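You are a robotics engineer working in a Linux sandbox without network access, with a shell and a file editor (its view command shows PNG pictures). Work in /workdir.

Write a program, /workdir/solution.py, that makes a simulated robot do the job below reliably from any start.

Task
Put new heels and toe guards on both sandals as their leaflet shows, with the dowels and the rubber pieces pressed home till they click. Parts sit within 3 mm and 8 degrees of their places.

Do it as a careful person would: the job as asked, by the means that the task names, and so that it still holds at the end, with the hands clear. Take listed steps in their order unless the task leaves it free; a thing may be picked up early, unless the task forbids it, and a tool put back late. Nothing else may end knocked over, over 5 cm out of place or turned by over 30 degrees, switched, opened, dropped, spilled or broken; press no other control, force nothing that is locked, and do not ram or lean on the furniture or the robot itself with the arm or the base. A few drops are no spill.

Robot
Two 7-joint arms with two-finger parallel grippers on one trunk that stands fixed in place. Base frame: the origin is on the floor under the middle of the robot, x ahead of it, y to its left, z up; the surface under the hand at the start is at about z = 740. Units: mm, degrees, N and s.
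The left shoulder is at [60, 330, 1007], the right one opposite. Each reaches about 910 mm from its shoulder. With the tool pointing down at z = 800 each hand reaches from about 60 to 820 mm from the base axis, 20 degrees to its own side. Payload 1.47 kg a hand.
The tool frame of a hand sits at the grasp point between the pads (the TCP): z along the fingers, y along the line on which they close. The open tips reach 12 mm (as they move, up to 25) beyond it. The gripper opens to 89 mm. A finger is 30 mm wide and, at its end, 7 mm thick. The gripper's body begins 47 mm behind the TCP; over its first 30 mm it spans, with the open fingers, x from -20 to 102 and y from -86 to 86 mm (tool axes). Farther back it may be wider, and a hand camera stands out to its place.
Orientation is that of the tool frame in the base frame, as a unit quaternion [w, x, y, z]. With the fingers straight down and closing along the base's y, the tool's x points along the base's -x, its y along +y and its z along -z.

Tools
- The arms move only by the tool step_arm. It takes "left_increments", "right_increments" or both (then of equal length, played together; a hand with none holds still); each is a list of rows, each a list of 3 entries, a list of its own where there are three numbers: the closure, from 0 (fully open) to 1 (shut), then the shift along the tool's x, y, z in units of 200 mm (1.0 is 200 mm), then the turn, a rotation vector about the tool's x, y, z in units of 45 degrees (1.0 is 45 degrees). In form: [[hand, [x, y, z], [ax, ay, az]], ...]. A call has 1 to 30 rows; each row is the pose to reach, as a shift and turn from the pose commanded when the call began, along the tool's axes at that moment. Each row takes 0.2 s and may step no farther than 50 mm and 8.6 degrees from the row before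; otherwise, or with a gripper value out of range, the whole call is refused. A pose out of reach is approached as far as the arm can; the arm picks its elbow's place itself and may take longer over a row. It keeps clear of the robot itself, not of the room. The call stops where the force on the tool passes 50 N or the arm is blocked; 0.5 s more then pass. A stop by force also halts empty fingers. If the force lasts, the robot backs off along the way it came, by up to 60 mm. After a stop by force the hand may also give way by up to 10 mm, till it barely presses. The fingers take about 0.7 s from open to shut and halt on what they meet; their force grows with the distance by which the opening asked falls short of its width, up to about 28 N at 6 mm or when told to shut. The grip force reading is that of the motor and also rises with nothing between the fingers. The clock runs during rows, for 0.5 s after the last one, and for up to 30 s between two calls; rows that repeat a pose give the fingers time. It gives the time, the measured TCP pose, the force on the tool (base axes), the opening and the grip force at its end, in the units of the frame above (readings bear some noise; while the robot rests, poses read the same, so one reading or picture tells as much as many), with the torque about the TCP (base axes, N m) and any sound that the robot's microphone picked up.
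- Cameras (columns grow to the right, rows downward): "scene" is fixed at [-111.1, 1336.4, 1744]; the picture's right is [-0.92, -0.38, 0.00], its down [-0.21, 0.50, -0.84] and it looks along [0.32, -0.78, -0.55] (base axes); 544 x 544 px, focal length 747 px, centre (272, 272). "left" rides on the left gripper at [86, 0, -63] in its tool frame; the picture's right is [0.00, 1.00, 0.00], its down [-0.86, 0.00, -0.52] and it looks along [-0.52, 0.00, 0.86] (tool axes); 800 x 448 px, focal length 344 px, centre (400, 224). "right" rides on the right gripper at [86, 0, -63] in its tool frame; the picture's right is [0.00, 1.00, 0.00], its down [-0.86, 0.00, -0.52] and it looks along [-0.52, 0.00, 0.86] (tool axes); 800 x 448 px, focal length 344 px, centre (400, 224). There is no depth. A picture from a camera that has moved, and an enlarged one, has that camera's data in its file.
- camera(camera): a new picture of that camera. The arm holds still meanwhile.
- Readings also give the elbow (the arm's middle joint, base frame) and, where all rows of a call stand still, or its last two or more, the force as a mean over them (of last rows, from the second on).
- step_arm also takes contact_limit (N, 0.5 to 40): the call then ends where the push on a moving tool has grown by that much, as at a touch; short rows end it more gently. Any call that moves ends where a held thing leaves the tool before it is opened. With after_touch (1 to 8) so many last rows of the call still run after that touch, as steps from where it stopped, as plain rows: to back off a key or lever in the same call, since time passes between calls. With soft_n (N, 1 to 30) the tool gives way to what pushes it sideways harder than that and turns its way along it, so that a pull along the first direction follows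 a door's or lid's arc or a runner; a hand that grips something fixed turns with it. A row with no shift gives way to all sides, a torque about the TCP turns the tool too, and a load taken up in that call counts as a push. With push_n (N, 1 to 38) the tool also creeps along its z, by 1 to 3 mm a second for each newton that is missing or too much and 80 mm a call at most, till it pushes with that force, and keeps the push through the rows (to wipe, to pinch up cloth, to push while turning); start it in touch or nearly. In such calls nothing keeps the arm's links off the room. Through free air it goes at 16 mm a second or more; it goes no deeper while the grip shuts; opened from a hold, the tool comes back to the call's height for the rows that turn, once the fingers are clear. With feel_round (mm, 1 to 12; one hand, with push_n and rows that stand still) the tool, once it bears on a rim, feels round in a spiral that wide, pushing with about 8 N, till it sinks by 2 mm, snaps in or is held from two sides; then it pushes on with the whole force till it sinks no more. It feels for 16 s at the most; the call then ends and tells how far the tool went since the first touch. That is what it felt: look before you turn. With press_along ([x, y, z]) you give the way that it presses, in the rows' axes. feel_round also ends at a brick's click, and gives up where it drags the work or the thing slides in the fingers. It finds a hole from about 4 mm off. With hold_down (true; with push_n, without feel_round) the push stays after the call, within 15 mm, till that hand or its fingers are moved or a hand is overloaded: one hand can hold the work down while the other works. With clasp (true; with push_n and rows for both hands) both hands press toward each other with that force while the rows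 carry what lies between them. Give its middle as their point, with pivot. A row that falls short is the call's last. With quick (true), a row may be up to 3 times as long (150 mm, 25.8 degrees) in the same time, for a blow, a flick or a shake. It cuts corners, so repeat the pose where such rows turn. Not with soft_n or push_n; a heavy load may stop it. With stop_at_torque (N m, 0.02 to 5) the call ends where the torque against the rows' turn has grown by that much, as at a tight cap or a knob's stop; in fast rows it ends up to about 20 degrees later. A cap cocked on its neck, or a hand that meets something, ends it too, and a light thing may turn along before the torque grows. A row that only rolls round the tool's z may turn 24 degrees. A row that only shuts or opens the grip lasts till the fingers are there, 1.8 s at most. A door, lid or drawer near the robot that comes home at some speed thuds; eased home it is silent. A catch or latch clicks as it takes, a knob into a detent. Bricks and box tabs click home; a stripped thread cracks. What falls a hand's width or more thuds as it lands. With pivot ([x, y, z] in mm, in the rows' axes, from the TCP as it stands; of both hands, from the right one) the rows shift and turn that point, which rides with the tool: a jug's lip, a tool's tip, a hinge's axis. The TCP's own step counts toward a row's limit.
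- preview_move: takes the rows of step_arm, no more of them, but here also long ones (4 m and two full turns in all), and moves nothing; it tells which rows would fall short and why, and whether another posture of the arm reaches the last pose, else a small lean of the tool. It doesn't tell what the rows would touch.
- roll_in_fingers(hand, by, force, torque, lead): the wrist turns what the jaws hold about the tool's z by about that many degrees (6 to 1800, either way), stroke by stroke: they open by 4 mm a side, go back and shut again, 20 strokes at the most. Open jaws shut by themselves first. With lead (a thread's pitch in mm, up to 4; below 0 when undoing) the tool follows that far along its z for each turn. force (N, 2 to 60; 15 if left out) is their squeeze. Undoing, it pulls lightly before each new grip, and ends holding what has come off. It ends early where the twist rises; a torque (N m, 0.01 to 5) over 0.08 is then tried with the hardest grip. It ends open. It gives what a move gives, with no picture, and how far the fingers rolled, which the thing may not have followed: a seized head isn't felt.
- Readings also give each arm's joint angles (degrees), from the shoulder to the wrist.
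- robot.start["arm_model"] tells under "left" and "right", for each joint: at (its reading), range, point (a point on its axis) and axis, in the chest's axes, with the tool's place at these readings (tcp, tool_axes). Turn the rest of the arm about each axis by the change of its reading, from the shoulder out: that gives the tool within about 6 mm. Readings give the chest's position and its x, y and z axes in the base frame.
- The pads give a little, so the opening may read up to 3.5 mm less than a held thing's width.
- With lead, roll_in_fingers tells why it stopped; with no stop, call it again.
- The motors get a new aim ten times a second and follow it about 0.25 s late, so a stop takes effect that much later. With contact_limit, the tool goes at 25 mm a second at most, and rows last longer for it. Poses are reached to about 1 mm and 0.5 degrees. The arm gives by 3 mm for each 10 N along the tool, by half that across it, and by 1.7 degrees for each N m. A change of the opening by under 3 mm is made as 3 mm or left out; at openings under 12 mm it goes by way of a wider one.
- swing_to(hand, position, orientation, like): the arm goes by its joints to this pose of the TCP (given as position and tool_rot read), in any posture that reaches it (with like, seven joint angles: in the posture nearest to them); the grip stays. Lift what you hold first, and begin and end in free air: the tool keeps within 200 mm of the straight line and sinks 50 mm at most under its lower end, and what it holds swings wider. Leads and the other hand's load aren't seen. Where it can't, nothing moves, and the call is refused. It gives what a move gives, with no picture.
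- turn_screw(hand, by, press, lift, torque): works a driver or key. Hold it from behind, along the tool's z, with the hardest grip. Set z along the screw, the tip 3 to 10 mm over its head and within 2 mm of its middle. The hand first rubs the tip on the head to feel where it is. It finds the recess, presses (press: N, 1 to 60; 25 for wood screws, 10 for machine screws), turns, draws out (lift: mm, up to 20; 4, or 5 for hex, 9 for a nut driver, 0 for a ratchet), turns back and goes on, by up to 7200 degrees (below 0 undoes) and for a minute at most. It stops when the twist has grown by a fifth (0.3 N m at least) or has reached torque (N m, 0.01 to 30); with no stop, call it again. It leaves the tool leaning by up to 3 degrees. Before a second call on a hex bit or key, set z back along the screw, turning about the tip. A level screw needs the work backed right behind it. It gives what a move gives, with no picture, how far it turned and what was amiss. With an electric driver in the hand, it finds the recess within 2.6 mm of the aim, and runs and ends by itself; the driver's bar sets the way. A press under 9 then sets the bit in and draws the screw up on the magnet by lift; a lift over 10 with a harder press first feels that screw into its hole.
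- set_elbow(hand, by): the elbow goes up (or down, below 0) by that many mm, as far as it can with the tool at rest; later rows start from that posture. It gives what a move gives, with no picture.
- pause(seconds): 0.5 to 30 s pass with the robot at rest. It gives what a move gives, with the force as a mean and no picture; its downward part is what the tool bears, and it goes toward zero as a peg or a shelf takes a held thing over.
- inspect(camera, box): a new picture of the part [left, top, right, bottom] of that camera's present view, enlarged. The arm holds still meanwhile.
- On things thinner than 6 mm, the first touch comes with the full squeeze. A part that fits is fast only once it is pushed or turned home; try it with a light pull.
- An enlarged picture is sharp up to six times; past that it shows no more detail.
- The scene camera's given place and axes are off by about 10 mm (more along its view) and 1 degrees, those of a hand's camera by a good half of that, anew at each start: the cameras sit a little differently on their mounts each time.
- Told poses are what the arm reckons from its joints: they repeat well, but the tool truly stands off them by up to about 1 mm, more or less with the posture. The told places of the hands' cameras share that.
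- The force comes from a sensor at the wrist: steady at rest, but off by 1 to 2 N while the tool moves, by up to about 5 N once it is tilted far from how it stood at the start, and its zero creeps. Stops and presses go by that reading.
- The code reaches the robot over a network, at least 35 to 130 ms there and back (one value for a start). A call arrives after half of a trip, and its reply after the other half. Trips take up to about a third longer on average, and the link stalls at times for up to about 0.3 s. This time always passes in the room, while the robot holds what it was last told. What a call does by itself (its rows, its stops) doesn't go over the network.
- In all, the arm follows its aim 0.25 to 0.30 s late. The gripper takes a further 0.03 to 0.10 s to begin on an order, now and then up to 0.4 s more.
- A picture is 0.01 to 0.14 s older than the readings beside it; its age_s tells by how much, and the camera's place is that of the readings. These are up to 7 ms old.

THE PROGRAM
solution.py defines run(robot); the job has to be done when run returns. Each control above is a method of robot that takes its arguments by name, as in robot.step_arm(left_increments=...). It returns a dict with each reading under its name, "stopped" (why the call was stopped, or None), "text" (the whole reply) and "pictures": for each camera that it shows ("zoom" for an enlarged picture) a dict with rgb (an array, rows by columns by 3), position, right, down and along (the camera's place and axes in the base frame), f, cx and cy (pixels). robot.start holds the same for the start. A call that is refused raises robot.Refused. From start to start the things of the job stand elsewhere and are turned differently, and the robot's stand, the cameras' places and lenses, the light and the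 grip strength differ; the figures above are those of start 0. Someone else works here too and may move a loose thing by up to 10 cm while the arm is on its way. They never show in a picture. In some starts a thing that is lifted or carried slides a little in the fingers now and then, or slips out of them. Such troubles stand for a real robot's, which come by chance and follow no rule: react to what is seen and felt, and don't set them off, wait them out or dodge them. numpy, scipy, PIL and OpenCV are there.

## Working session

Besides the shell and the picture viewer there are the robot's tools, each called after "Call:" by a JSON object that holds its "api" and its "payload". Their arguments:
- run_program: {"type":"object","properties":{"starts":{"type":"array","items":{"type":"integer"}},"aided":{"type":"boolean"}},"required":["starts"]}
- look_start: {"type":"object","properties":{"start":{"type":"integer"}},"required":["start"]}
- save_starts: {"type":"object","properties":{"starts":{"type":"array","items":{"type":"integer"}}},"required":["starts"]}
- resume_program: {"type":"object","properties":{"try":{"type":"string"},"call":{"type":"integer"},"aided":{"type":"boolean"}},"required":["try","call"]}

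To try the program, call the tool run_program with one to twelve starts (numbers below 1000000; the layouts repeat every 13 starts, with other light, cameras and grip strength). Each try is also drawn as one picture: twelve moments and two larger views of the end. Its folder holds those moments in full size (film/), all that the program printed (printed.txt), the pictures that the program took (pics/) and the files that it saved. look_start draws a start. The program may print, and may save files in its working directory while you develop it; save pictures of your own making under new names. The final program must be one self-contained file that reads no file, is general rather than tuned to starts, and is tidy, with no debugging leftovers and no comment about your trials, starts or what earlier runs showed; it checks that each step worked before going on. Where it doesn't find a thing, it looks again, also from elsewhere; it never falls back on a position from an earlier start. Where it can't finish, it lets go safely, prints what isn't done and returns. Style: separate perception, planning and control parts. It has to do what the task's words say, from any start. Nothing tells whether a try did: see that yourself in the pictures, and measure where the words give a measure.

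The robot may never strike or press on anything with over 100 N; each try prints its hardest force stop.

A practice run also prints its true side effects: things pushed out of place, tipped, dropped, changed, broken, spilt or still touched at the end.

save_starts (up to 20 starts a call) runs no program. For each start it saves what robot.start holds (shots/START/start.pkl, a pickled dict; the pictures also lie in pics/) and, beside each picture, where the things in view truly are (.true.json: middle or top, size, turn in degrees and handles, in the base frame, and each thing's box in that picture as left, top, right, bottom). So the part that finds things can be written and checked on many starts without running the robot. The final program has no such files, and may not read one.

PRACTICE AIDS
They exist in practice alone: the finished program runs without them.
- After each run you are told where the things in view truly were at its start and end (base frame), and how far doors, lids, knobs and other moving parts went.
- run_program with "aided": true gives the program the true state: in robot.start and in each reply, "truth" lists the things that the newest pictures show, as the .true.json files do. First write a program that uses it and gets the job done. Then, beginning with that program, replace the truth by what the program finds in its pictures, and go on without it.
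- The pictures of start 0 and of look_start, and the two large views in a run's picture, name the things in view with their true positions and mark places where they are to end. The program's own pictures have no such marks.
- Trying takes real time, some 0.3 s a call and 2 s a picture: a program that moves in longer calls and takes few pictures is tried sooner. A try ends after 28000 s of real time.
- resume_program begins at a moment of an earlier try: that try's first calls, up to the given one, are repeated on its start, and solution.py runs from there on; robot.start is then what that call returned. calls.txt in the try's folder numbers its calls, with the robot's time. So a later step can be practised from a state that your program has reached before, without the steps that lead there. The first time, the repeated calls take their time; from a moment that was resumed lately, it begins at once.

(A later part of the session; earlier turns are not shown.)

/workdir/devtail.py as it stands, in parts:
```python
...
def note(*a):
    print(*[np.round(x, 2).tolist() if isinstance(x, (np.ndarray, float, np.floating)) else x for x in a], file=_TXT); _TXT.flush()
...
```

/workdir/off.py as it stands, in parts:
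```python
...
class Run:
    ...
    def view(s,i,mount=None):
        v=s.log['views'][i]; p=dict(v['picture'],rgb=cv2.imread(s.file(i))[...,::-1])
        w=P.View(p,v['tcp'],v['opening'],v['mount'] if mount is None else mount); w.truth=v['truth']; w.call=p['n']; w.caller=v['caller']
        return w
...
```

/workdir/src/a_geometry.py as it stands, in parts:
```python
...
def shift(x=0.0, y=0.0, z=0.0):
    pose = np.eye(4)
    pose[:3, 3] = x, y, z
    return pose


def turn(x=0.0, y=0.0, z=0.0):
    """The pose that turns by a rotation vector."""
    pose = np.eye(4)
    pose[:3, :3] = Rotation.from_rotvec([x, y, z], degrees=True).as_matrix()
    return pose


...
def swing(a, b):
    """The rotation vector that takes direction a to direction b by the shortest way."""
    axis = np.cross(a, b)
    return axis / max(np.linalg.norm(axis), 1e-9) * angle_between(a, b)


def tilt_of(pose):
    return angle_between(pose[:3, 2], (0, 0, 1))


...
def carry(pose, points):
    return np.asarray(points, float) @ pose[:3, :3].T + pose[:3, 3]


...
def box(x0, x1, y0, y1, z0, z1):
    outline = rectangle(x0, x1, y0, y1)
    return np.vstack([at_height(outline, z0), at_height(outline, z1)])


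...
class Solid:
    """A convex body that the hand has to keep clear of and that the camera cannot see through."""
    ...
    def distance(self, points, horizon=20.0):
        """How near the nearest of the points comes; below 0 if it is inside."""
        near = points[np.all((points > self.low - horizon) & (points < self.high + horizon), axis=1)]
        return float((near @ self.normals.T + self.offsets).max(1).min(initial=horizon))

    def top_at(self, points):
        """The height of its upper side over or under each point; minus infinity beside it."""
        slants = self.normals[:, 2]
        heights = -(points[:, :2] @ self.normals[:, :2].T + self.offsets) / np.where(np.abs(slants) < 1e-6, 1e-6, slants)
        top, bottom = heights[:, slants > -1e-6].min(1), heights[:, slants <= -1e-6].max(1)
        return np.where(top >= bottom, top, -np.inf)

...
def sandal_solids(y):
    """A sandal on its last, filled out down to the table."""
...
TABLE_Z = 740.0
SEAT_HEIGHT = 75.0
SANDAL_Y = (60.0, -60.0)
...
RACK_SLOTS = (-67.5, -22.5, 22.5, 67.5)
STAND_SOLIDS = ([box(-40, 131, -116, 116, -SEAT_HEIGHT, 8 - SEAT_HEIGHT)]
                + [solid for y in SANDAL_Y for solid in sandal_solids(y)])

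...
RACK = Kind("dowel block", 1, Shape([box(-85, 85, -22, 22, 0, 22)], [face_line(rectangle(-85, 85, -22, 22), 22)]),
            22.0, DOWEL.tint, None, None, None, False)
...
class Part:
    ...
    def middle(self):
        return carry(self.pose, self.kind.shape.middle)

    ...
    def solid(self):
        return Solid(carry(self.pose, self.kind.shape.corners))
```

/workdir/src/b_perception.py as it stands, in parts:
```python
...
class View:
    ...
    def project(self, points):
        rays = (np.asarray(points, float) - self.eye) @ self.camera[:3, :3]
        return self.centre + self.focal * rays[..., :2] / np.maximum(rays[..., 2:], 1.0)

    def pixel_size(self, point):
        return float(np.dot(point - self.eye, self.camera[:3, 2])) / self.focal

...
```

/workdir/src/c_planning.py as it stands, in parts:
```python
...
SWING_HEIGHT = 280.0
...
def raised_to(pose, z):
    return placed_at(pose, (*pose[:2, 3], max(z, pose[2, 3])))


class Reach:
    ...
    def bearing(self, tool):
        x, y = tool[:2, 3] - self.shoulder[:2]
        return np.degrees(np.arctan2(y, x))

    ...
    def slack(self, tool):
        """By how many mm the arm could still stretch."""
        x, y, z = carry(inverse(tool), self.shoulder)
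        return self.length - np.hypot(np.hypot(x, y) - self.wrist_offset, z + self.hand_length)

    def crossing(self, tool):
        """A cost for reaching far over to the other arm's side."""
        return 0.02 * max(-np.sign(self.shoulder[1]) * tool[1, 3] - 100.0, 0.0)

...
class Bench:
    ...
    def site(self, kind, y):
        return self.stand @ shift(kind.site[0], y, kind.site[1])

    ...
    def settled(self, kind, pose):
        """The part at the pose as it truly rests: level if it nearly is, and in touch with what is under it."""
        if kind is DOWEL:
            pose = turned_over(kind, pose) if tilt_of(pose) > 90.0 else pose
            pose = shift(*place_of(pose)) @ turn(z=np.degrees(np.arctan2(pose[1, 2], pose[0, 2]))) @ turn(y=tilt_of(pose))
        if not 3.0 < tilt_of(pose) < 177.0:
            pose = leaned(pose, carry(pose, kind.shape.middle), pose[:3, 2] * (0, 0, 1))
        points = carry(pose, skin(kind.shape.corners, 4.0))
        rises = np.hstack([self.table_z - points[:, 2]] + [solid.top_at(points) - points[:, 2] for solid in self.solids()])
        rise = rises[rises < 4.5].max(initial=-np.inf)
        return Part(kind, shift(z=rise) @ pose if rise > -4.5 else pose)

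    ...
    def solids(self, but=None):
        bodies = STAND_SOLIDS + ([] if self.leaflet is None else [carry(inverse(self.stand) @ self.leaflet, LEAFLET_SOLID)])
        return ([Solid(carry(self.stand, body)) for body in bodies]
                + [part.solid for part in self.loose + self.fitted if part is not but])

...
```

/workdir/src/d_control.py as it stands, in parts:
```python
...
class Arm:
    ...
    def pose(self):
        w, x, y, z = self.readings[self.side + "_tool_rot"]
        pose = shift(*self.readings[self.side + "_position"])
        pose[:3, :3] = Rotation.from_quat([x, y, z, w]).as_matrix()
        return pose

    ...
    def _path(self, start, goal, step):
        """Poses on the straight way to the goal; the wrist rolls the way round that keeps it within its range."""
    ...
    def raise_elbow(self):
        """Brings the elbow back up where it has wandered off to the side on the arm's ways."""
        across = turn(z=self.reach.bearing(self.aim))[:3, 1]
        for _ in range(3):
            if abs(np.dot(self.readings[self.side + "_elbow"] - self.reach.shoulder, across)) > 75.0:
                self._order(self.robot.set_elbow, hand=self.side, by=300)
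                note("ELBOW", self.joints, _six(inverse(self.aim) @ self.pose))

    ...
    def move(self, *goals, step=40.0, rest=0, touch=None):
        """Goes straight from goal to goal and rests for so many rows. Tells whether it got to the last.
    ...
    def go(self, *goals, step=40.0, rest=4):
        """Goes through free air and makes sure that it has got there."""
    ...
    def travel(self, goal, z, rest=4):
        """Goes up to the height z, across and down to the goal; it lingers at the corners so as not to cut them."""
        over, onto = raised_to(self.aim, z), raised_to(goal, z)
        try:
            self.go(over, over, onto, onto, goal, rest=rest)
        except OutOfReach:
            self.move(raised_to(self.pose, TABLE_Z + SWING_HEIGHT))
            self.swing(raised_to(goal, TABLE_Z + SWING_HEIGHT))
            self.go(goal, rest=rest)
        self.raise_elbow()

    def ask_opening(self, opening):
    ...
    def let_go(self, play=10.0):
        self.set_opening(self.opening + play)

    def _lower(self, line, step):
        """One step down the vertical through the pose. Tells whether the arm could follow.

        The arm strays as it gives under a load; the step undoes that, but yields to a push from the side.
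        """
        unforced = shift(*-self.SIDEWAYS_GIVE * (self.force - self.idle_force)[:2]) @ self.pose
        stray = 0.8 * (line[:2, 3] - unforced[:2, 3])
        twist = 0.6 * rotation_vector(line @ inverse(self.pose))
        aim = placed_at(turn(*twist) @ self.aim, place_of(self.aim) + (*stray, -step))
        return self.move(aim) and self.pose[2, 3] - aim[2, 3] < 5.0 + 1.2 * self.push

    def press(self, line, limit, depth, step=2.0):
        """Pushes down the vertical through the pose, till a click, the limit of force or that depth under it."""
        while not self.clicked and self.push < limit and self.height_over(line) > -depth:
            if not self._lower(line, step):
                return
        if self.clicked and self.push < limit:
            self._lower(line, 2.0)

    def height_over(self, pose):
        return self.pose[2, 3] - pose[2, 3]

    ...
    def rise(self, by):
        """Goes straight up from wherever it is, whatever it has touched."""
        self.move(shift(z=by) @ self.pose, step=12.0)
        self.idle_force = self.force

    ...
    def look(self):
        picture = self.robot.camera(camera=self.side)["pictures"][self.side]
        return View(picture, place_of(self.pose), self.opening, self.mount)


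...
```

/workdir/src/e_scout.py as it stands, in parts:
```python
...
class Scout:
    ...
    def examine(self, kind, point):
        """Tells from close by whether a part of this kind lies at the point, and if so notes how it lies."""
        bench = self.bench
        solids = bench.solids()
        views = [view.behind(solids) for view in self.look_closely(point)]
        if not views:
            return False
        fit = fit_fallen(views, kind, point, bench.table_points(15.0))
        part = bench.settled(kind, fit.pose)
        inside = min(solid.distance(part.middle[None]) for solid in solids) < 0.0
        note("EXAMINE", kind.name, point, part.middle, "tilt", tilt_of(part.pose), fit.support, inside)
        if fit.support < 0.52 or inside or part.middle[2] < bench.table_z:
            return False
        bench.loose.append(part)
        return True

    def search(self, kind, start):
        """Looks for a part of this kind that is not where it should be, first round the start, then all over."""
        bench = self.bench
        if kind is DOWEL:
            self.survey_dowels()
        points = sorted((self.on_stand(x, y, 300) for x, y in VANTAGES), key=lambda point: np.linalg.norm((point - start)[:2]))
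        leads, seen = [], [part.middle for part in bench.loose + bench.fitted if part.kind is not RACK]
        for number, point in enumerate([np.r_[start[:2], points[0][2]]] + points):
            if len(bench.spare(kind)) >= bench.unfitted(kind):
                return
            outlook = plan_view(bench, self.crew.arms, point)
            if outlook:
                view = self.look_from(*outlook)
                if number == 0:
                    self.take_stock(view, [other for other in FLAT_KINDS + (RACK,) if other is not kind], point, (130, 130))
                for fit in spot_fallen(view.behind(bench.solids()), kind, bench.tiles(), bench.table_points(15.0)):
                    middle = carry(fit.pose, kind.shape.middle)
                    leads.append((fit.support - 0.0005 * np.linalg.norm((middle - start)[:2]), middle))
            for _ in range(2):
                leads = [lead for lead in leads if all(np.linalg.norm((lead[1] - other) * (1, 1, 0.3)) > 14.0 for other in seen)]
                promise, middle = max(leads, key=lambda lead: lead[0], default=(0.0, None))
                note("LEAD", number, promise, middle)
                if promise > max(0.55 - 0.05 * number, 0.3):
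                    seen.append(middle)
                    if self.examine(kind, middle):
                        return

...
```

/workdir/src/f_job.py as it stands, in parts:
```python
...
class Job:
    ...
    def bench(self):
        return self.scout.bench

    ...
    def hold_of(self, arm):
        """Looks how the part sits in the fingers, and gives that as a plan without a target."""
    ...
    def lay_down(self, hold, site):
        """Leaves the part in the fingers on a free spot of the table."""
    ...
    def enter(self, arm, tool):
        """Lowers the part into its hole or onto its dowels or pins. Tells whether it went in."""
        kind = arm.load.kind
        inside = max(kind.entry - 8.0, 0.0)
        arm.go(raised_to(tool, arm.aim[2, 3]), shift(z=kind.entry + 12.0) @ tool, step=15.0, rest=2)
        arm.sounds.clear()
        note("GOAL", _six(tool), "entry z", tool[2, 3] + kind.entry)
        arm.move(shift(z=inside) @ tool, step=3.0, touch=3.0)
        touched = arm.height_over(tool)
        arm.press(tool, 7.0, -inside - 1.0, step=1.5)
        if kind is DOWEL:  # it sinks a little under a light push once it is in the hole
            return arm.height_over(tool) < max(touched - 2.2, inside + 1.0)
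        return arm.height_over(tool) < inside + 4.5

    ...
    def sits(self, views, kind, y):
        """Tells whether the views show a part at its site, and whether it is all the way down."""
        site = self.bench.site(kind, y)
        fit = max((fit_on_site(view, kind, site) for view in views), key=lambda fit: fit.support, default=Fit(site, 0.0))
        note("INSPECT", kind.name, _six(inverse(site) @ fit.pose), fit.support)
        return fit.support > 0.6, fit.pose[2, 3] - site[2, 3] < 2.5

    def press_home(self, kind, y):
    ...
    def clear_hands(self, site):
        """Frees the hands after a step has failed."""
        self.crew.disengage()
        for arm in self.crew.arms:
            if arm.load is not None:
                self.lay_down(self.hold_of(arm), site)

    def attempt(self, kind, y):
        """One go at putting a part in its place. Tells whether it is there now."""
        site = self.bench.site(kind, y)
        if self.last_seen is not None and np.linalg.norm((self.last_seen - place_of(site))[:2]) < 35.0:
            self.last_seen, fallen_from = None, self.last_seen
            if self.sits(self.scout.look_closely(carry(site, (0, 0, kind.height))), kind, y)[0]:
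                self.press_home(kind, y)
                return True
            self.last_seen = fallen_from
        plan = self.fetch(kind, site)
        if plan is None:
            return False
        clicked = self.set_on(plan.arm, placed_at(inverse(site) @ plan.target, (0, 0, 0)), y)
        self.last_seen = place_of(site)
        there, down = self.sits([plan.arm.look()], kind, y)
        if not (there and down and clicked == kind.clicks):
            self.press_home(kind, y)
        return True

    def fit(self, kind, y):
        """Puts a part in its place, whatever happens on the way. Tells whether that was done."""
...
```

```bash
cd /workdir && cp -r src old/src_022 && python3 - <<'E'
import re
def sub(f,a,b):
    s=open(f).read(); assert s.count(a)==1,(f,a,s.count(a)); open(f,'w').write(s.replace(a,b))
A,B,C,D,E_,F=['src/'+x for x in ('a_geometry.py','b_perception.py','c_planning.py','d_control.py','e_scout.py','f_job.py')]
sub(A,'''STAND_SOLIDS = ([box(-40, 131, -116, 116, -SEAT_HEIGHT, 8 - SEAT_HEIGHT)]
                + [solid for y in SANDAL_Y for solid in sandal_solids(y)])''',
'''PLATE = box(-40, 131, -116, 116, -SEAT_HEIGHT, 8 - SEAT_HEIGHT)
STAND_SOLIDS = [PLATE] + [solid for y in SANDAL_Y for solid in sandal_solids(y)]''')
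sub(C,'''        rises = np.hstack([self.table_z - points[:, 2]] + [solid.top_at(points) - points[:, 2] for solid in self.solids()])
''','''        rests = [Solid(carry(self.stand, PLATE))] + [part.solid for part in self.loose]
        rises = np.hstack([self.table_z - points[:, 2]] + [solid.top_at(points) - points[:, 2] for solid in rests])
''')
sub(C,'''    def crossing(self, tool):''','''    def drawn_in(self, tool, by):
        """The pose so much nearer to the shoulder, at the same height."""
        return shift(*-by * turn(z=self.bearing(tool))[:3, 0]) @ tool

    def crossing(self, tool):''')
sub(D,'''        """Goes up to the height z, across and down to the goal; it lingers at the corners so as not to cut them."""
        over, onto = raised_to(self.aim, z), raised_to(goal, z)
        try:
            self.go(over, over, onto, onto, goal, rest=rest)
        except OutOfReach:
            self.move(raised_to(self.pose, TABLE_Z + SWING_HEIGHT))
            self.swing(raised_to(goal, TABLE_Z + SWING_HEIGHT))
            self.go(goal, rest=rest)
        self.raise_elbow()
''','''        """Goes up to the height z, across and down to the goal; it repeats the corners so as not to cut them."""
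        over, onto = raised_to(self.aim, z), raised_to(goal, z)
        slacks = [self.reach.slack(pose) for pose in [over] + self._path(over, onto, 40.0)]
        too_far = min(slacks) < min(slacks[0], slacks[-1], 25.0) - 3.0
        detour = [self.reach.drawn_in(pose, 40.0 - min(slacks)) for pose in (over, onto) if too_far]
        try:
            self.go(over, over, *detour, onto, onto, goal, rest=rest)
        except OutOfReach:
            self.aim = self.pose
            self.move(raised_to(self.aim, z), self.aloft(self.aim))
            self.swing(self.aloft(goal))
            self.go(onto, onto, goal, rest=rest)
        self.raise_elbow()

    def aloft(self, tool):
        """A pose like the tool's that is high in free air and well within reach."""
        high = raised_to(tool, TABLE_Z + SWING_HEIGHT)
        return self.reach.drawn_in(high, max(60.0 - self.reach.slack(high), 0.0))
''')
sub(D,'''    def _lower(self, line, step):''','''    def leave_load(self):
        """Lowers what it holds till that rests on something, and lets go."""
        lowest = carry(self.pose @ self.load.pose, self.load.kind.shape.corners)[:, 2].min()
        self.move(shift(z=TABLE_Z - 3.0 - lowest) @ self.pose, step=5.0, touch=3.0)
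        self.let_go()
        self.rise(60.0)

    def _lower(self, line, step):''')
sub(E_,'''        inside = min(solid.distance(part.middle[None]) for solid in solids) < 0.0
        note("EXAMINE", kind.name, point, part.middle, "tilt", tilt_of(part.pose), fit.support, inside)
        if fit.support < 0.52 or inside or part.middle[2] < bench.table_z:
''','''        inside = min(solid.distance(part.middle[None]) for solid in solids) < 0.0 or part.middle[2] < bench.table_z
        known = any(np.linalg.norm(part.middle - other.middle) < 9.0 for other in bench.loose + bench.fitted
                    if other.kind is kind)
        note("EXAMINE", kind.name, point, part.middle, "tilt", tilt_of(part.pose), fit.support, inside, known)
        if fit.support < 0.52 or inside or known:
''')
sub(E_,'''        leads, seen = [], [part.middle for part in bench.loose + bench.fitted if part.kind is not RACK]
''','''        known = [part.middle for part in bench.loose + bench.fitted if part.kind is not RACK]
        leads, seen = [], []
''')
sub(E_,'''                    leads.append((fit.support - 0.0005 * np.linalg.norm((middle - start)[:2]), middle))
''','''                    if all(np.linalg.norm(view.project(middle) - view.project(other)) * view.pixel_size(other) > 10.0
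                           for other in known):
                        leads.append((fit.support - 0.0005 * np.linalg.norm((middle - start)[:2]), middle))
''')
sub(F,'''        return fit.support > 0.6, fit.pose[2, 3] - site[2, 3] < 2.5
''','''        height = fit.pose[2, 3] - site[2, 3]
        return fit.support > 0.6 and height > -2.0, height < 2.5
''')
sub(F,'''        there, down = self.sits([plan.arm.look()], kind, y)
        if not (there and down and clicked == kind.clicks):
''','''        there, down = self.sits([plan.arm.look()], kind, y)
        if not (there and (clicked if kind.clicks else down)):
''')
sub(F,'''            if arm.load is not None:
                self.lay_down(self.hold_of(arm), site)
''','''            try:
                if arm.load is not None:
                    self.lay_down(self.hold_of(arm), site)
            finally:
                if arm.load is not None:
                    self.last_seen = carry(arm.pose @ arm.load.pose, arm.load.kind.shape.middle)
                    arm.leave_load()
''')
sub(F,'''        arm.press(tool, 7.0, -inside - 1.0, step=1.5)
''','''        arm.press(tool, 7.0, -inside - 1.0, step=1.5)
        note("ENTER", kind.name, touched, arm.height_over(tool), arm.push)
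''')
E
python3 build.py dev
```

```text
2233 lines
```

Call:
{"api": "run_program", "payload": {"starts": [4,10,19,6,14,15,16,17,18,20,21,22], "aided": true}}

```text
start 4: the program ran to its end; ended at 658 s after 364 calls; force stops 0; side effects: none; picture: runs/023_start4/film.png
truly, at the start (base frame, mm): heel lift middle [293.0, 190.0, 744.0], turned -168.0 degrees; heel block middle [314.0, 276.0, 755.0], turned -95.0 degrees; heel lift middle [392.0, 253.0, 744.0], turned -90.0 degrees; heel block middle [493.0, 219.0, 755.0], turned -14.0 degrees; dowel middle [294.0, 97.0, 773.0], turned -86.0 degrees; dowel middle [298.0, 52.0, 773.0], turned -86.0 degrees; heel tip middle [381.0, -164.0, 745.0], turned 6.0 degrees; toe guard middle [276.0, -119.0, 745.0], turned -1.0 degrees; dowel middle [301.0, 7.0, 773.0], turned -86.0 degrees; dowel middle [305.0, -38.0, 773.0], turned -86.0 degrees; heel tip middle [469.0, -132.0, 745.0], turned 152.0 degrees; toe guard middle [378.0, -94.0, 745.0], turned 44.0 degrees; dowel block middle [299.0, 29.0, 751.0], turned -86.0 degrees; foam cover middle [480.0, 365.0, 766.0], turned -90.0 degrees; phone middle [410.0, 400.0, 779.0], turned -90.0 degrees; upper pole middle [550.0, 355.0, 781.0], turned -90.0 degrees
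truly, at the end (base frame, mm): heel lift middle [378.0, 100.0, 819.0], turned -89.0 degrees; heel block middle [379.0, 99.0, 838.0], turned -90.0 degrees; heel lift middle [379.0, -20.0, 819.0], turned -90.0 degrees; heel block middle [379.0, -20.0, 838.0], turned -90.0 degrees; dowel middle [380.0, -31.0, 831.0], turned -90.0 degrees; dowel middle [380.0, -9.0, 831.0], turned -108.0 degrees; heel tip middle [379.0, 100.0, 859.0], turned -90.0 degrees; toe guard middle [560.0, 100.0, 858.0], turned -90.0 degrees; dowel middle [380.0, 89.0, 831.0], turned -90.0 degrees; dowel middle [380.0, 111.0, 831.0], turned -90.0 degrees; heel tip middle [379.0, -20.0, 859.0], turned -90.0 degrees; toe guard middle [559.0, -20.0, 858.0], turned -90.0 degrees; microphone middle [480.0, 445.0, 786.0], turned -90.0 degrees; phone middle [410.0, 400.0, 779.0], turned -90.0 degrees; lower pole middle [550.0, 445.0, 789.0], turned -90.0 degrees; foam cover middle [480.0, 365.0, 766.0], turned -90.0 degrees
heel tip on the left sandal: the fingers shut to 0.0 mm, not to 46.7
All parts are on.
calls 364 real 735

start 10: the program ran to its end; ended at 736 s after 392 calls; force stops 0; side effects: none; picture: runs/023_start10/film.png
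truly, at the start (base frame, mm): heel lift middle [413.0, 109.0, 744.0], turned -138.0 degrees; heel block middle [555.0, 119.0, 755.0], turned 125.0 degrees; heel lift middle [439.0, 203.0, 744.0], turned -84.0 degrees; heel block middle [708.0, 104.0, 755.0], turned 108.0 degrees; dowel middle [425.0, 7.0, 773.0], turned -90.0 degrees; dowel middle [425.0, -38.0, 773.0], turned -90.0 degrees; heel tip middle [685.0, -199.0, 745.0], turned 52.0 degrees; toe guard middle [426.0, -190.0, 745.0], turned -149.0 degrees; dowel middle [425.0, -83.0, 773.0], turned -90.0 degrees; dowel middle [425.0, -128.0, 773.0], turned -90.0 degrees; heel tip middle [638.0, -284.0, 745.0], turned 40.0 degrees; toe guard middle [512.0, -253.0, 745.0], turned -149.0 degrees; dowel block middle [425.0, -60.0, 751.0], turned -90.0 degrees; battery pack middle [450.0, 300.0, 751.0], turned -90.0 degrees; phone middle [560.0, 300.0, 779.0], turned -90.0 degrees; foam cover middle [630.0, 265.0, 766.0], turned -90.0 degrees
truly, at the end (base frame, mm): heel lift middle [529.0, 1.0, 819.0], turned -90.0 degrees; heel block middle [529.0, 1.0, 838.0], turned -90.0 degrees; heel lift middle [528.0, -119.0, 819.0], turned -90.0 degrees; heel block middle [528.0, -119.0, 838.0], turned -90.0 degrees; dowel middle [530.0, -109.0, 831.0], turned -90.0 degrees; dowel middle [530.0, -11.0, 831.0], turned -90.0 degrees; heel tip middle [529.0, -120.0, 859.0], turned -90.0 degrees; toe guard middle [709.0, -120.0, 858.0], turned -90.0 degrees; dowel middle [530.0, 11.0, 831.0], turned -90.0 degrees; dowel middle [530.0, -131.0, 831.0], turned -19.0 degrees; heel tip middle [529.0, 0.0, 859.0], turned -90.0 degrees; toe guard middle [709.0, 0.0, 858.0], turned -91.0 degrees; ring light base middle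 [590.0, 500.0, 756.0], turned -90.0 degrees; phone middle [560.0, 300.0, 779.0], turned -90.0 degrees; battery pack middle [450.0, 300.0, 751.0], turned -90.0 degrees; lower pole middle [700.0, 345.0, 789.0], turned -90.0 degrees
dowel on the left sandal: it left the fingers
All parts are on.
calls 392 real 796

start 19: the program ran to its end; ended at 569 s after 319 calls; force stops 0; side effects: none; picture: runs/023_start19/film.png
truly, at the start (base frame, mm): heel lift middle [311.0, 53.0, 744.0], turned 71.0 degrees; heel block middle [421.0, 50.0, 755.0], turned -122.0 degrees; heel lift middle [302.0, 151.0, 744.0], turned -147.0 degrees; heel block middle [509.0, 54.0, 755.0], turned -85.0 degrees; dowel middle [281.0, -21.0, 773.0], turned -78.0 degrees; dowel middle [291.0, -65.0, 773.0], turned -78.0 degrees; heel tip middle [431.0, -300.0, 745.0], turned -149.0 degrees; toe guard middle [290.0, -293.0, 745.0], turned -155.0 degrees; dowel middle [300.0, -109.0, 773.0], turned -78.0 degrees; dowel middle [310.0, -153.0, 773.0], turned -78.0 degrees; heel tip middle [529.0, -291.0, 745.0], turned -140.0 degrees; toe guard middle [358.0, -264.0, 745.0], turned -91.0 degrees; phone middle [410.0, 250.0, 779.0], turned -90.0 degrees; foam cover middle [480.0, 215.0, 766.0], turned -90.0 degrees; upper pole middle [550.0, 205.0, 781.0], turned -90.0 degrees; dowel block middle [296.0, -87.0, 751.0], turned -78.0 degrees
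truly, at the end (base frame, mm): heel lift middle [378.0, -50.0, 819.0], turned -90.0 degrees; heel block middle [378.0, -50.0, 838.0], turned -90.0 degrees; heel lift middle [378.0, -170.0, 819.0], turned -90.0 degrees; heel block middle [378.0, -171.0, 838.0], turned -90.0 degrees; dowel middle [380.0, -181.0, 831.0], turned -90.0 degrees; dowel middle [380.0, -159.0, 831.0], turned -90.0 degrees; heel tip middle [379.0, -170.0, 859.0], turned -90.0 degrees; toe guard middle [559.0, -50.0, 858.0], turned -90.0 degrees; heel tip middle [379.0, -50.0, 859.0], turned -90.0 degrees; toe guard middle [559.0, -170.0, 858.0], turned -90.0 degrees; lower pole middle [550.0, 295.0, 789.0], turned -90.0 degrees; ring light leaflet middle [734.0, 450.0, 873.0], turned -90.0 degrees; ring light parts board middle [480.0, 250.0, 752.0], turned -90.0 degrees; upper pole middle [550.0, 205.0, 781.0], turned -90.0 degrees
All parts are on.
calls 319 real 649

start 6: the program ran to its end; ended at 548 s after 322 calls; force stops 0; side effects: none; picture: runs/023_start6/film.png
truly, at the start (base frame, mm): heel lift middle [311.0, 53.0, 744.0], turned 71.0 degrees; heel block middle [421.0, 50.0, 755.0], turned -122.0 degrees; heel lift middle [302.0, 151.0, 744.0], turned -147.0 degrees; heel block middle [509.0, 54.0, 755.0], turned -85.0 degrees; dowel middle [281.0, -21.0, 773.0], turned -78.0 degrees; dowel middle [291.0, -65.0, 773.0], turned -78.0 degrees; heel tip middle [431.0, -300.0, 745.0], turned -149.0 degrees; toe guard middle [290.0, -293.0, 745.0], turned -155.0 degrees; dowel middle [300.0, -109.0, 773.0], turned -78.0 degrees; dowel middle [310.0, -153.0, 773.0], turned -78.0 degrees; heel tip middle [529.0, -291.0, 745.0], turned -140.0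 degrees; toe guard middle [358.0, -264.0, 745.0], turned -91.0 degrees; dowel block middle [296.0, -87.0, 751.0], turned -78.0 degrees; phone middle [410.0, 250.0, 779.0], turned -90.0 degrees; foam cover middle [480.0, 215.0, 766.0], turned -90.0 degrees; upper pole middle [550.0, 205.0, 781.0], turned -90.0 degrees
truly, at the end (base frame, mm): heel lift middle [378.0, -50.0, 819.0], turned -90.0 degrees; heel block middle [379.0, -51.0, 838.0], turned -89.0 degrees; heel lift middle [378.0, -170.0, 819.0], turned -90.0 degrees; heel block middle [379.0, -171.0, 838.0], turned -90.0 degrees; dowel middle [380.0, -181.0, 831.0], turned -90.0 degrees; dowel middle [380.0, -159.0, 831.0], turned -90.0 degrees; heel tip middle [379.0, -170.0, 859.0], turned -90.0 degrees; toe guard middle [559.0, -50.0, 858.0], turned -90.0 degrees; heel tip middle [379.0, -50.0, 859.0], turned -90.0 degrees; toe guard middle [559.0, -170.0, 858.0], turned -90.0 degrees; microphone middle [480.0, 295.0, 786.0], turned -90.0 degrees; lower pole middle [550.0, 295.0, 789.0], turned -90.0 degrees; phone middle [410.0, 250.0, 779.0], turned -90.0 degrees; ring light parts board middle [480.0, 250.0, 752.0], turned -90.0 degrees; foam cover middle [480.0, 215.0, 766.0], turned -90.0 degrees; battery pack middle [300.0, 250.0, 751.0], turned -90.0 degrees
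All parts are on.
calls 322 real 618

start 14: the program ran to its end; ended at 553 s after 320 calls; force stops 0; side effects: none; picture: runs/023_start14/film.png
truly, at the start (base frame, mm): heel lift middle [409.0, 156.0, 744.0], turned -111.0 degrees; heel block middle [502.0, 147.0, 755.0], turned -82.0 degrees; heel lift middle [414.0, 245.0, 744.0], turned 16.0 degrees; heel block middle [649.0, 149.0, 755.0], turned 63.0 degrees; dowel middle [379.0, 59.0, 773.0], turned -104.0 degrees; dowel middle [368.0, 15.0, 773.0], turned -104.0 degrees; heel tip middle [541.0, -199.0, 745.0], turned -105.0 degrees; toe guard middle [427.0, -142.0, 745.0], turned -93.0 degrees; dowel middle [357.0, -28.0, 773.0], turned -104.0 degrees; dowel middle [346.0, -72.0, 773.0], turned -104.0 degrees; heel tip middle [662.0, -207.0, 745.0], turned 156.0 degrees; toe guard middle [462.0, -232.0, 745.0], turned 85.0 degrees; phone middle [510.0, 350.0, 779.0], turned -90.0 degrees; battery pack middle [400.0, 350.0, 751.0], turned -90.0 degrees; dowel block middle [362.0, -7.0, 751.0], turned -104.0 degrees; foam cover middle [580.0, 315.0, 766.0], turned -90.0 degrees
truly, at the end (base frame, mm): heel lift middle [478.0, 50.0, 819.0], turned -90.0 degrees; heel block middle [479.0, 49.0, 838.0], turned -90.0 degrees; heel lift middle [479.0, -70.0, 819.0], turned -90.0 degrees; heel block middle [479.0, -70.0, 838.0], turned -90.0 degrees; dowel middle [480.0, -81.0, 831.0], turned -90.0 degrees; dowel middle [480.0, -59.0, 831.0], turned -90.0 degrees; heel tip middle [479.0, 50.0, 859.0], turned -90.0 degrees; toe guard middle [659.0, -70.0, 858.0], turned -90.0 degrees; dowel middle [480.0, 39.0, 831.0], turned -90.0 degrees; dowel middle [480.0, 61.0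, 831.0], turned -90.0 degrees; heel tip middle [479.0, -70.0, 859.0], turned -90.0 degrees; microphone middle [580.0, 395.0, 786.0], turned -90.0 degrees; phone middle [510.0, 350.0, 779.0], turned -90.0 degrees; ring light base middle [540.0, 550.0, 756.0], turned -90.0 degrees; battery pack middle [400.0, 350.0, 751.0], turned -90.0 degrees; lower pole middle [650.0, 395.0, 789.0], turned -90.0 degrees
All parts are on.
calls 320 real 631

start 15: the program ran to its end; ended at 649 s after 350 calls; force stops 0; side effects: none; picture: runs/023_start15/film.png
truly, at the start (base frame, mm): heel lift middle [379.0, 217.0, 744.0], turned 148.0 degrees; heel block middle [592.0, 195.0, 755.0], turned 135.0 degrees; heel lift middle [433.0, 131.0, 744.0], turned -78.0 degrees; heel block middle [682.0, 188.0, 755.0], turned -150.0 degrees; dowel middle [339.0, 90.0, 773.0], turned -88.0 degrees; dowel middle [340.0, 45.0, 773.0], turned -88.0 degrees; heel tip middle [694.0, -233.0, 745.0], turned -1.0 degrees; toe guard middle [525.0, -217.0, 745.0], turned 176.0 degrees; dowel middle [342.0, 0.0, 773.0], turned -88.0 degrees; dowel middle [343.0, -45.0, 773.0], turned -88.0 degrees; heel tip middle [449.0, -179.0, 745.0], turned 147.0 degrees; toe guard middle [598.0, -209.0, 745.0], turned -123.0 degrees; phone middle [510.0, 350.0, 779.0], turned -90.0 degrees; battery pack middle [400.0, 350.0, 751.0], turned -90.0 degrees; foam cover middle [580.0, 315.0, 766.0], turned -90.0 degrees; microphone middle [580.0, 395.0, 786.0], turned -90.0 degrees
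truly, at the end (base frame, mm): heel lift middle [478.0, -69.0, 819.0], turned -91.0 degrees; heel block middle [479.0, 50.0, 838.0], turned -90.0 degrees; heel lift middle [478.0, 50.0, 819.0], turned -90.0 degrees; heel block middle [479.0, -71.0, 838.0], turned -91.0 degrees; dowel middle [480.0, -81.0, 831.0], turned -90.0 degrees; dowel middle [480.0, -59.0, 831.0], turned -90.0 degrees; heel tip middle [479.0, -70.0, 859.0], turned -90.0 degrees; toe guard middle [660.0, 50.0, 858.0], turned -90.0 degrees; dowel middle [480.0, 39.0, 831.0], turned -90.0 degrees; dowel middle [480.0, 61.0, 831.0], turned -90.0 degrees; heel tip middle [479.0, 50.0, 859.0], turned -90.0 degrees; toe guard middle [659.0, -70.0, 858.0], turned -90.0 degrees; microphone middle [580.0, 395.0, 786.0], turned -90.0 degrees; phone middle [510.0, 350.0, 779.0], turned -90.0 degrees; ring light base middle [540.0, 550.0, 756.0], turned -90.0 degrees; battery pack middle [400.0, 350.0, 751.0], turned -90.0 degrees
heel block on the left sandal: the fingers shut to 0.0 mm, not to 55.1
All parts are on.
calls 350 real 701

start 16: the program ran to its end; ended at 940 s after 510 calls; force stops 0; side effects: none; picture: runs/023_start16/film.png
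truly, at the start (base frame, mm): heel lift middle [255.0, 199.0, 744.0], turned -8.0 degrees; heel block middle [482.0, 148.0, 755.0], turned 5.0 degrees; heel lift middle [379.0, 177.0, 744.0], turned -39.0 degrees; heel block middle [563.0, 202.0, 755.0], turned -173.0 degrees; dowel middle [318.0, 78.0, 773.0], turned -91.0 degrees; dowel middle [317.0, 33.0, 773.0], turned -91.0 degrees; heel tip middle [405.0, -239.0, 745.0], turned -154.0 degrees; toe guard middle [236.0, -128.0, 745.0], turned -98.0 degrees; dowel middle [316.0, -12.0, 773.0], turned -91.0 degrees; dowel middle [315.0, -57.0, 773.0], turned -91.0 degrees; heel tip middle [587.0, -197.0, 745.0], turned 40.0 degrees; toe guard middle [497.0, -188.0, 745.0], turned -83.0 degrees; dowel block middle [316.0, 10.0, 751.0], turned -91.0 degrees; phone middle [410.0, 350.0, 779.0], turned -90.0 degrees; foam cover middle [480.0, 315.0, 766.0], turned -90.0 degrees; battery pack middle [300.0, 350.0, 751.0], turned -90.0 degrees
truly, at the end (base frame, mm): heel lift middle [378.0, -69.0, 819.0], turned -90.0 degrees; heel block middle [378.0, -69.0, 838.0], turned -90.0 degrees; heel lift middle [379.0, 50.0, 819.0], turned -90.0 degrees; heel block middle [379.0, 50.0, 838.0], turned -90.0 degrees; heel tip middle [379.0, 50.0, 859.0], turned -90.0 degrees; toe guard middle [559.0, -70.0, 858.0], turned -90.0 degrees; heel tip middle [379.0, -70.0, 859.0], turned -90.0 degrees; toe guard middle [560.0, 50.0, 858.0], turned -90.0 degrees; microphone middle [480.0, 395.0, 786.0], turned -90.0 degrees; ring light base middle [440.0, 550.0, 756.0], turned -90.0 degrees; lower pole middle [550.0, 395.0, 789.0], turned -90.0 degrees; phone middle [410.0, 350.0, 779.0], turned -90.0 degrees; ring light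 parts board middle [480.0, 350.0, 752.0], turned -90.0 degrees; foam cover middle [480.0, 315.0, 766.0], turned -90.0 degrees; upper pole middle [550.0, 305.0, 781.0], turned -90.0 degrees; ring light leaflet middle [734.0, 550.0, 873.0], turned -90.0 degrees
heel lift on the right sandal: it left the fingers
toe guard on the left sandal: the toe guard does not go on
toe guard on the right sandal: the toe guard lies otherwise than it seemed
toe guard on the right sandal: the toe guard lies otherwise than it seemed
toe guard on the right sandal: it left the fingers
All parts are on.
calls 510 real 1009

start 17: the program ran to its end; ended at 1157 s after 623 calls; force stops 0; side effects: sd tip0 is still touched; picture: runs/023_start17/film.png
truly, at the start (base frame, mm): heel lift middle [293.0, 190.0, 744.0], turned -168.0 degrees; heel block middle [314.0, 276.0, 755.0], turned -95.0 degrees; heel lift middle [392.0, 253.0, 744.0], turned -90.0 degrees; heel block middle [493.0, 219.0, 755.0], turned -14.0 degrees; dowel middle [294.0, 97.0, 773.0], turned -86.0 degrees; dowel middle [298.0, 52.0, 773.0], turned -86.0 degrees; heel tip middle [381.0, -164.0, 745.0], turned 6.0 degrees; toe guard middle [276.0, -119.0, 745.0], turned -1.0 degrees; dowel middle [301.0, 7.0, 773.0], turned -86.0 degrees; dowel middle [305.0, -38.0, 773.0], turned -86.0 degrees; heel tip middle [469.0, -132.0, 745.0], turned 152.0 degrees; toe guard middle [378.0, -94.0, 745.0], turned 44.0 degrees; foam cover middle [480.0, 365.0, 766.0], turned -90.0 degrees; phone middle [410.0, 400.0, 779.0], turned -90.0 degrees; dowel block middle [299.0, 29.0, 751.0], turned -86.0 degrees; upper pole middle [550.0, 355.0, 781.0], turned -90.0 degrees
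truly, at the end (base frame, mm): heel lift middle [378.0, 100.0, 819.0], turned -90.0 degrees; heel block middle [378.0, 100.0, 838.0], turned -90.0 degrees; heel lift middle [379.0, -20.0, 819.0], turned -90.0 degrees; heel block middle [379.0, -21.0, 838.0], turned -91.0 degrees; dowel middle [380.0, -31.0, 831.0], turned -90.0 degrees; dowel middle [380.0, -9.0, 831.0], turned -90.0 degrees; heel tip middle [158.0, 199.0, 745.0], turned -154.0 degrees; toe guard middle [560.0, 100.0, 858.0], turned -89.0 degrees; heel tip middle [379.0, 100.0, 859.0], turned -90.0 degrees; toe guard middle [559.0, -20.0, 858.0], turned -90.0 degrees; microphone middle [480.0, 445.0, 786.0], turned -90.0 degrees; phone middle [410.0, 400.0, 779.0], turned -90.0 degrees; lower pole middle [550.0, 445.0, 789.0], turned -90.0 degrees; foam cover middle [480.0, 365.0, 766.0], turned -90.0 degrees; ring light base middle [440.0, 600.0, 756.0], turned -90.0 degrees; ring light parts board middle [480.0, 400.0, 752.0], turned -90.0 degrees
heel tip on the left sandal: the heel tip is 5.2 mm off its height
heel tip on the left sandal: the heel tip is 5.1 mm off its height
heel tip on the left sandal: the heel tip does not go on
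heel tip on the left sandal: the fingers shut to 0.0 mm, not to 46.7
heel tip on the left sandal: the heel tip does not go on
heel tip on the right sandal: no heel tip is to be seen where a hand can take it
heel tip on the right sandal: no heel tip is to be seen where a hand can take it
heel tip on the right sandal: no heel tip is to be seen where a hand can take it
Not done: heel tip on the right sandal
calls 623 real 1379

start 18: the program ran to its end; ended at 633 s after 355 calls; force stops 0; side effects: none; picture: runs/023_start18/film.png
truly, at the start (base frame, mm): heel lift middle [274.0, 200.0, 744.0], turned 146.0 degrees; heel block middle [434.0, 188.0, 755.0], turned -91.0 degrees; heel lift middle [359.0, 160.0, 744.0], turned -89.0 degrees; heel block middle [573.0, 168.0, 755.0], turned -13.0 degrees; dowel middle [240.0, 63.0, 773.0], turned -94.0 degrees; dowel middle [237.0, 18.0, 773.0], turned -94.0 degrees; heel tip middle [403.0, -169.0, 745.0], turned -63.0 degrees; toe guard middle [251.0, -148.0, 745.0], turned 101.0 degrees; dowel middle [234.0, -27.0, 773.0], turned -94.0 degrees; dowel middle [231.0, -72.0, 773.0], turned -94.0 degrees; heel tip middle [566.0, -180.0, 745.0], turned -26.0 degrees; toe guard middle [323.0, -146.0, 745.0], turned -2.0 degrees; phone middle [410.0, 350.0, 779.0], turned -90.0 degrees; foam cover middle [480.0, 315.0, 766.0], turned -90.0 degrees; microphone middle [480.0, 395.0, 786.0], turned -90.0 degrees; upper pole middle [550.0, 305.0, 781.0], turned -90.0 degrees
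truly, at the end (base frame, mm): heel lift middle [379.0, 50.0, 819.0], turned -90.0 degrees; heel block middle [379.0, 50.0, 838.0], turned -90.0 degrees; heel lift middle [378.0, -70.0, 819.0], turned -90.0 degrees; heel block middle [379.0, -70.0, 838.0], turned -90.0 degrees; dowel middle [380.0, -81.0, 831.0], turned -90.0 degrees; dowel middle [380.0, -59.0, 831.0], turned -90.0 degrees; heel tip middle [379.0, 50.0, 859.0], turned -90.0 degrees; toe guard middle [560.0, 50.0, 858.0], turned -90.0 degrees; dowel middle [380.0, 39.0, 831.0], turned -90.0 degrees; dowel middle [380.0, 61.0, 831.0], turned -91.0 degrees; heel tip middle [379.0, -70.0, 859.0], turned -90.0 degrees; toe guard middle [559.0, -70.0, 858.0], turned -90.0 degrees; microphone middle [480.0, 395.0, 786.0], turned -90.0 degrees; ring light base middle [440.0, 550.0, 756.0], turned -90.0 degrees; lower pole middle [550.0, 395.0, 789.0], turned -90.0 degrees; phone middle [410.0, 350.0, 779.0], turned -90.0 degrees
heel block on the left sandal: the heel block is no longer where it was
All parts are on.
calls 355 real 712

start 20: the program ran to its end; ended at 574 s after 322 calls; force stops 0; side effects: none; picture: runs/023_start20/film.png
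truly, at the start (base frame, mm): heel lift middle [288.0, 195.0, 744.0], turned -5.0 degrees; heel block middle [599.0, 174.0, 755.0], turned 64.0 degrees; heel lift middle [413.0, 206.0, 744.0], turned -115.0 degrees; heel block middle [623.0, 266.0, 755.0], turned -161.0 degrees; dowel middle [338.0, 109.0, 773.0], turned -92.0 degrees; dowel middle [337.0, 64.0, 773.0], turned -92.0 degrees; heel tip middle [444.0, -113.0, 745.0], turned 6.0 degrees; toe guard middle [362.0, -167.0, 745.0], turned -1.0 degrees; dowel middle [335.0, 19.0, 773.0], turned -92.0 degrees; dowel middle [334.0, -26.0, 773.0], turned -92.0 degrees; heel tip middle [562.0, -160.0, 745.0], turned 62.0 degrees; toe guard middle [290.0, -88.0, 745.0], turned -87.0 degrees; phone middle [460.0, 400.0, 779.0], turned -90.0 degrees; foam cover middle [530.0, 365.0, 766.0], turned -90.0 degrees; dowel block middle [336.0, 42.0, 751.0], turned -92.0 degrees; battery pack middle [350.0, 400.0, 751.0], turned -90.0 degrees
truly, at the end (base frame, mm): heel lift middle [429.0, -19.0, 819.0], turned -90.0 degrees; heel block middle [428.0, 101.0, 838.0], turned -90.0 degrees; heel lift middle [428.0, 100.0, 819.0], turned -90.0 degrees; heel tip middle [429.0, 100.0, 859.0], turned -89.0 degrees; toe guard middle [609.0, 100.0, 858.0], turned -90.0 degrees; microphone middle [530.0, 445.0, 786.0], turned -90.0 degrees; phone middle [460.0, 400.0, 779.0], turned -90.0 degrees; lower pole middle [600.0, 445.0, 789.0], turned -90.0 degrees; ring light base middle [490.0, 600.0, 756.0], turned -90.0 degrees; ring light parts board middle [530.0, 400.0, 752.0], turned -90.0 degrees; battery pack middle [350.0, 400.0, 751.0], turned -90.0 degrees; upper pole middle [600.0, 355.0, 781.0], turned -90.0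 degrees; ring light leaflet middle [784.0, 600.0, 873.0], turned -90.0 degrees
All parts are on.
calls 322 real 662

start 21: the program ran to its end; ended at 682 s after 358 calls; force stops 0; side effects: none; picture: runs/023_start21/film.png
truly, at the start (base frame, mm): heel lift middle [297.0, 138.0, 744.0], turned 92.0 degrees; heel block middle [447.0, 193.0, 755.0], turned 112.0 degrees; heel lift middle [327.0, 247.0, 744.0], turned -177.0 degrees; heel block middle [546.0, 137.0, 755.0], turned 129.0 degrees; dowel middle [288.0, 52.0, 773.0], turned -97.0 degrees; dowel middle [283.0, 7.0, 773.0], turned -97.0 degrees; heel tip middle [627.0, -229.0, 745.0], turned 98.0 degrees; toe guard middle [448.0, -182.0, 745.0], turned 40.0 degrees; dowel middle [277.0, -38.0, 773.0], turned -97.0 degrees; dowel middle [271.0, -82.0, 773.0], turned -97.0 degrees; heel tip middle [532.0, -148.0, 745.0], turned -117.0 degrees; toe guard middle [551.0, -219.0, 745.0], turned -169.0 degrees; dowel block middle [280.0, -15.0, 751.0], turned -97.0 degrees; phone middle [410.0, 350.0, 779.0], turned -90.0 degrees; foam cover middle [480.0, 315.0, 766.0], turned -90.0 degrees; upper pole middle [550.0, 305.0, 781.0], turned -90.0 degrees
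truly, at the end (base frame, mm): heel lift middle [378.0, 50.0, 819.0], turned -91.0 degrees; heel block middle [379.0, 49.0, 838.0], turned -91.0 degrees; heel lift middle [378.0, -70.0, 819.0], turned -90.0 degrees; heel block middle [379.0, -70.0, 838.0], turned -90.0 degrees; dowel middle [380.0, -81.0, 831.0], turned -90.0 degrees; dowel middle [380.0, -59.0, 831.0], turned -90.0 degrees; heel tip middle [379.0, 50.0, 859.0], turned -90.0 degrees; toe guard middle [559.0, -70.0, 858.0], turned -90.0 degrees; dowel middle [380.0, 39.0, 831.0], turned -121.0 degrees; dowel middle [380.0, 61.0, 831.0], turned -90.0 degrees; heel tip middle [379.0, -70.0, 859.0], turned -90.0 degrees; toe guard middle [560.0, 50.0, 858.0], turned -90.0 degrees; microphone middle [480.0, 395.0, 786.0], turned -90.0 degrees; ring light base middle [440.0, 550.0, 756.0], turned -90.0 degrees; lower pole middle [550.0, 395.0, 789.0], turned -90.0 degrees; phone middle [410.0, 350.0, 779.0], turned -90.0 degrees
heel block on the left sandal: it left the fingers
All parts are on.
calls 358 real 737

start 22: the program ran to its end; ended at 536 s after 317 calls; force stops 0; side effects: none; picture: runs/023_start22/film.png
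truly, at the start (base frame, mm): heel lift middle [301.0, 238.0, 744.0], turned 65.0 degrees; heel block middle [263.0, 154.0, 755.0], turned -77.0 degrees; heel lift middle [349.0, 148.0, 744.0], turned -135.0 degrees; heel block middle [453.0, 181.0, 755.0], turned -29.0 degrees; dowel middle [274.0, 65.0, 773.0], turned -89.0 degrees; dowel middle [275.0, 20.0, 773.0], turned -89.0 degrees; heel tip middle [457.0, -218.0, 745.0], turned -25.0 degrees; toe guard middle [242.0, -155.0, 745.0], turned 36.0 degrees; dowel middle [276.0, -25.0, 773.0], turned -89.0 degrees; dowel middle [277.0, -70.0, 773.0], turned -89.0 degrees; heel tip middle [543.0, -191.0, 745.0], turned 16.0 degrees; toe guard middle [327.0, -185.0, 745.0], turned -174.0 degrees; foam cover middle [480.0, 315.0, 766.0], turned -90.0 degrees; phone middle [410.0, 350.0, 779.0], turned -90.0 degrees; upper pole middle [550.0, 305.0, 781.0], turned -90.0 degrees; microphone middle [480.0, 395.0, 786.0], turned -90.0 degrees
truly, at the end (base frame, mm): heel lift middle [378.0, 50.0, 819.0], turned -89.0 degrees; heel block middle [379.0, 50.0, 838.0], turned -89.0 degrees; heel lift middle [379.0, -69.0, 819.0], turned -89.0 degrees; heel block middle [378.0, -70.0, 838.0], turned -90.0 degrees; dowel middle [380.0, -81.0, 831.0], turned -90.0 degrees; dowel middle [380.0, -59.0, 831.0], turned -90.0 degrees; heel tip middle [379.0, 50.0, 859.0], turned -90.0 degrees; toe guard middle [559.0, -70.0, 858.0], turned -90.0 degrees; dowel middle [380.0, 39.0, 831.0], turned -90.0 degrees; dowel middle [380.0, 61.0, 831.0], turned -90.0 degrees; heel tip middle [379.0, -70.0, 859.0], turned -90.0 degrees; toe guard middle [560.0, 50.0, 858.0], turned -90.0 degrees; microphone middle [480.0, 395.0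, 786.0], turned -90.0 degrees; lower pole middle [550.0, 395.0, 789.0], turned -90.0 degrees; phone middle [410.0, 350.0, 779.0], turned -90.0 degrees; ring light parts board middle [480.0, 350.0, 752.0], turned -90.0 degrees
All parts are on.
calls 317 real 615
```

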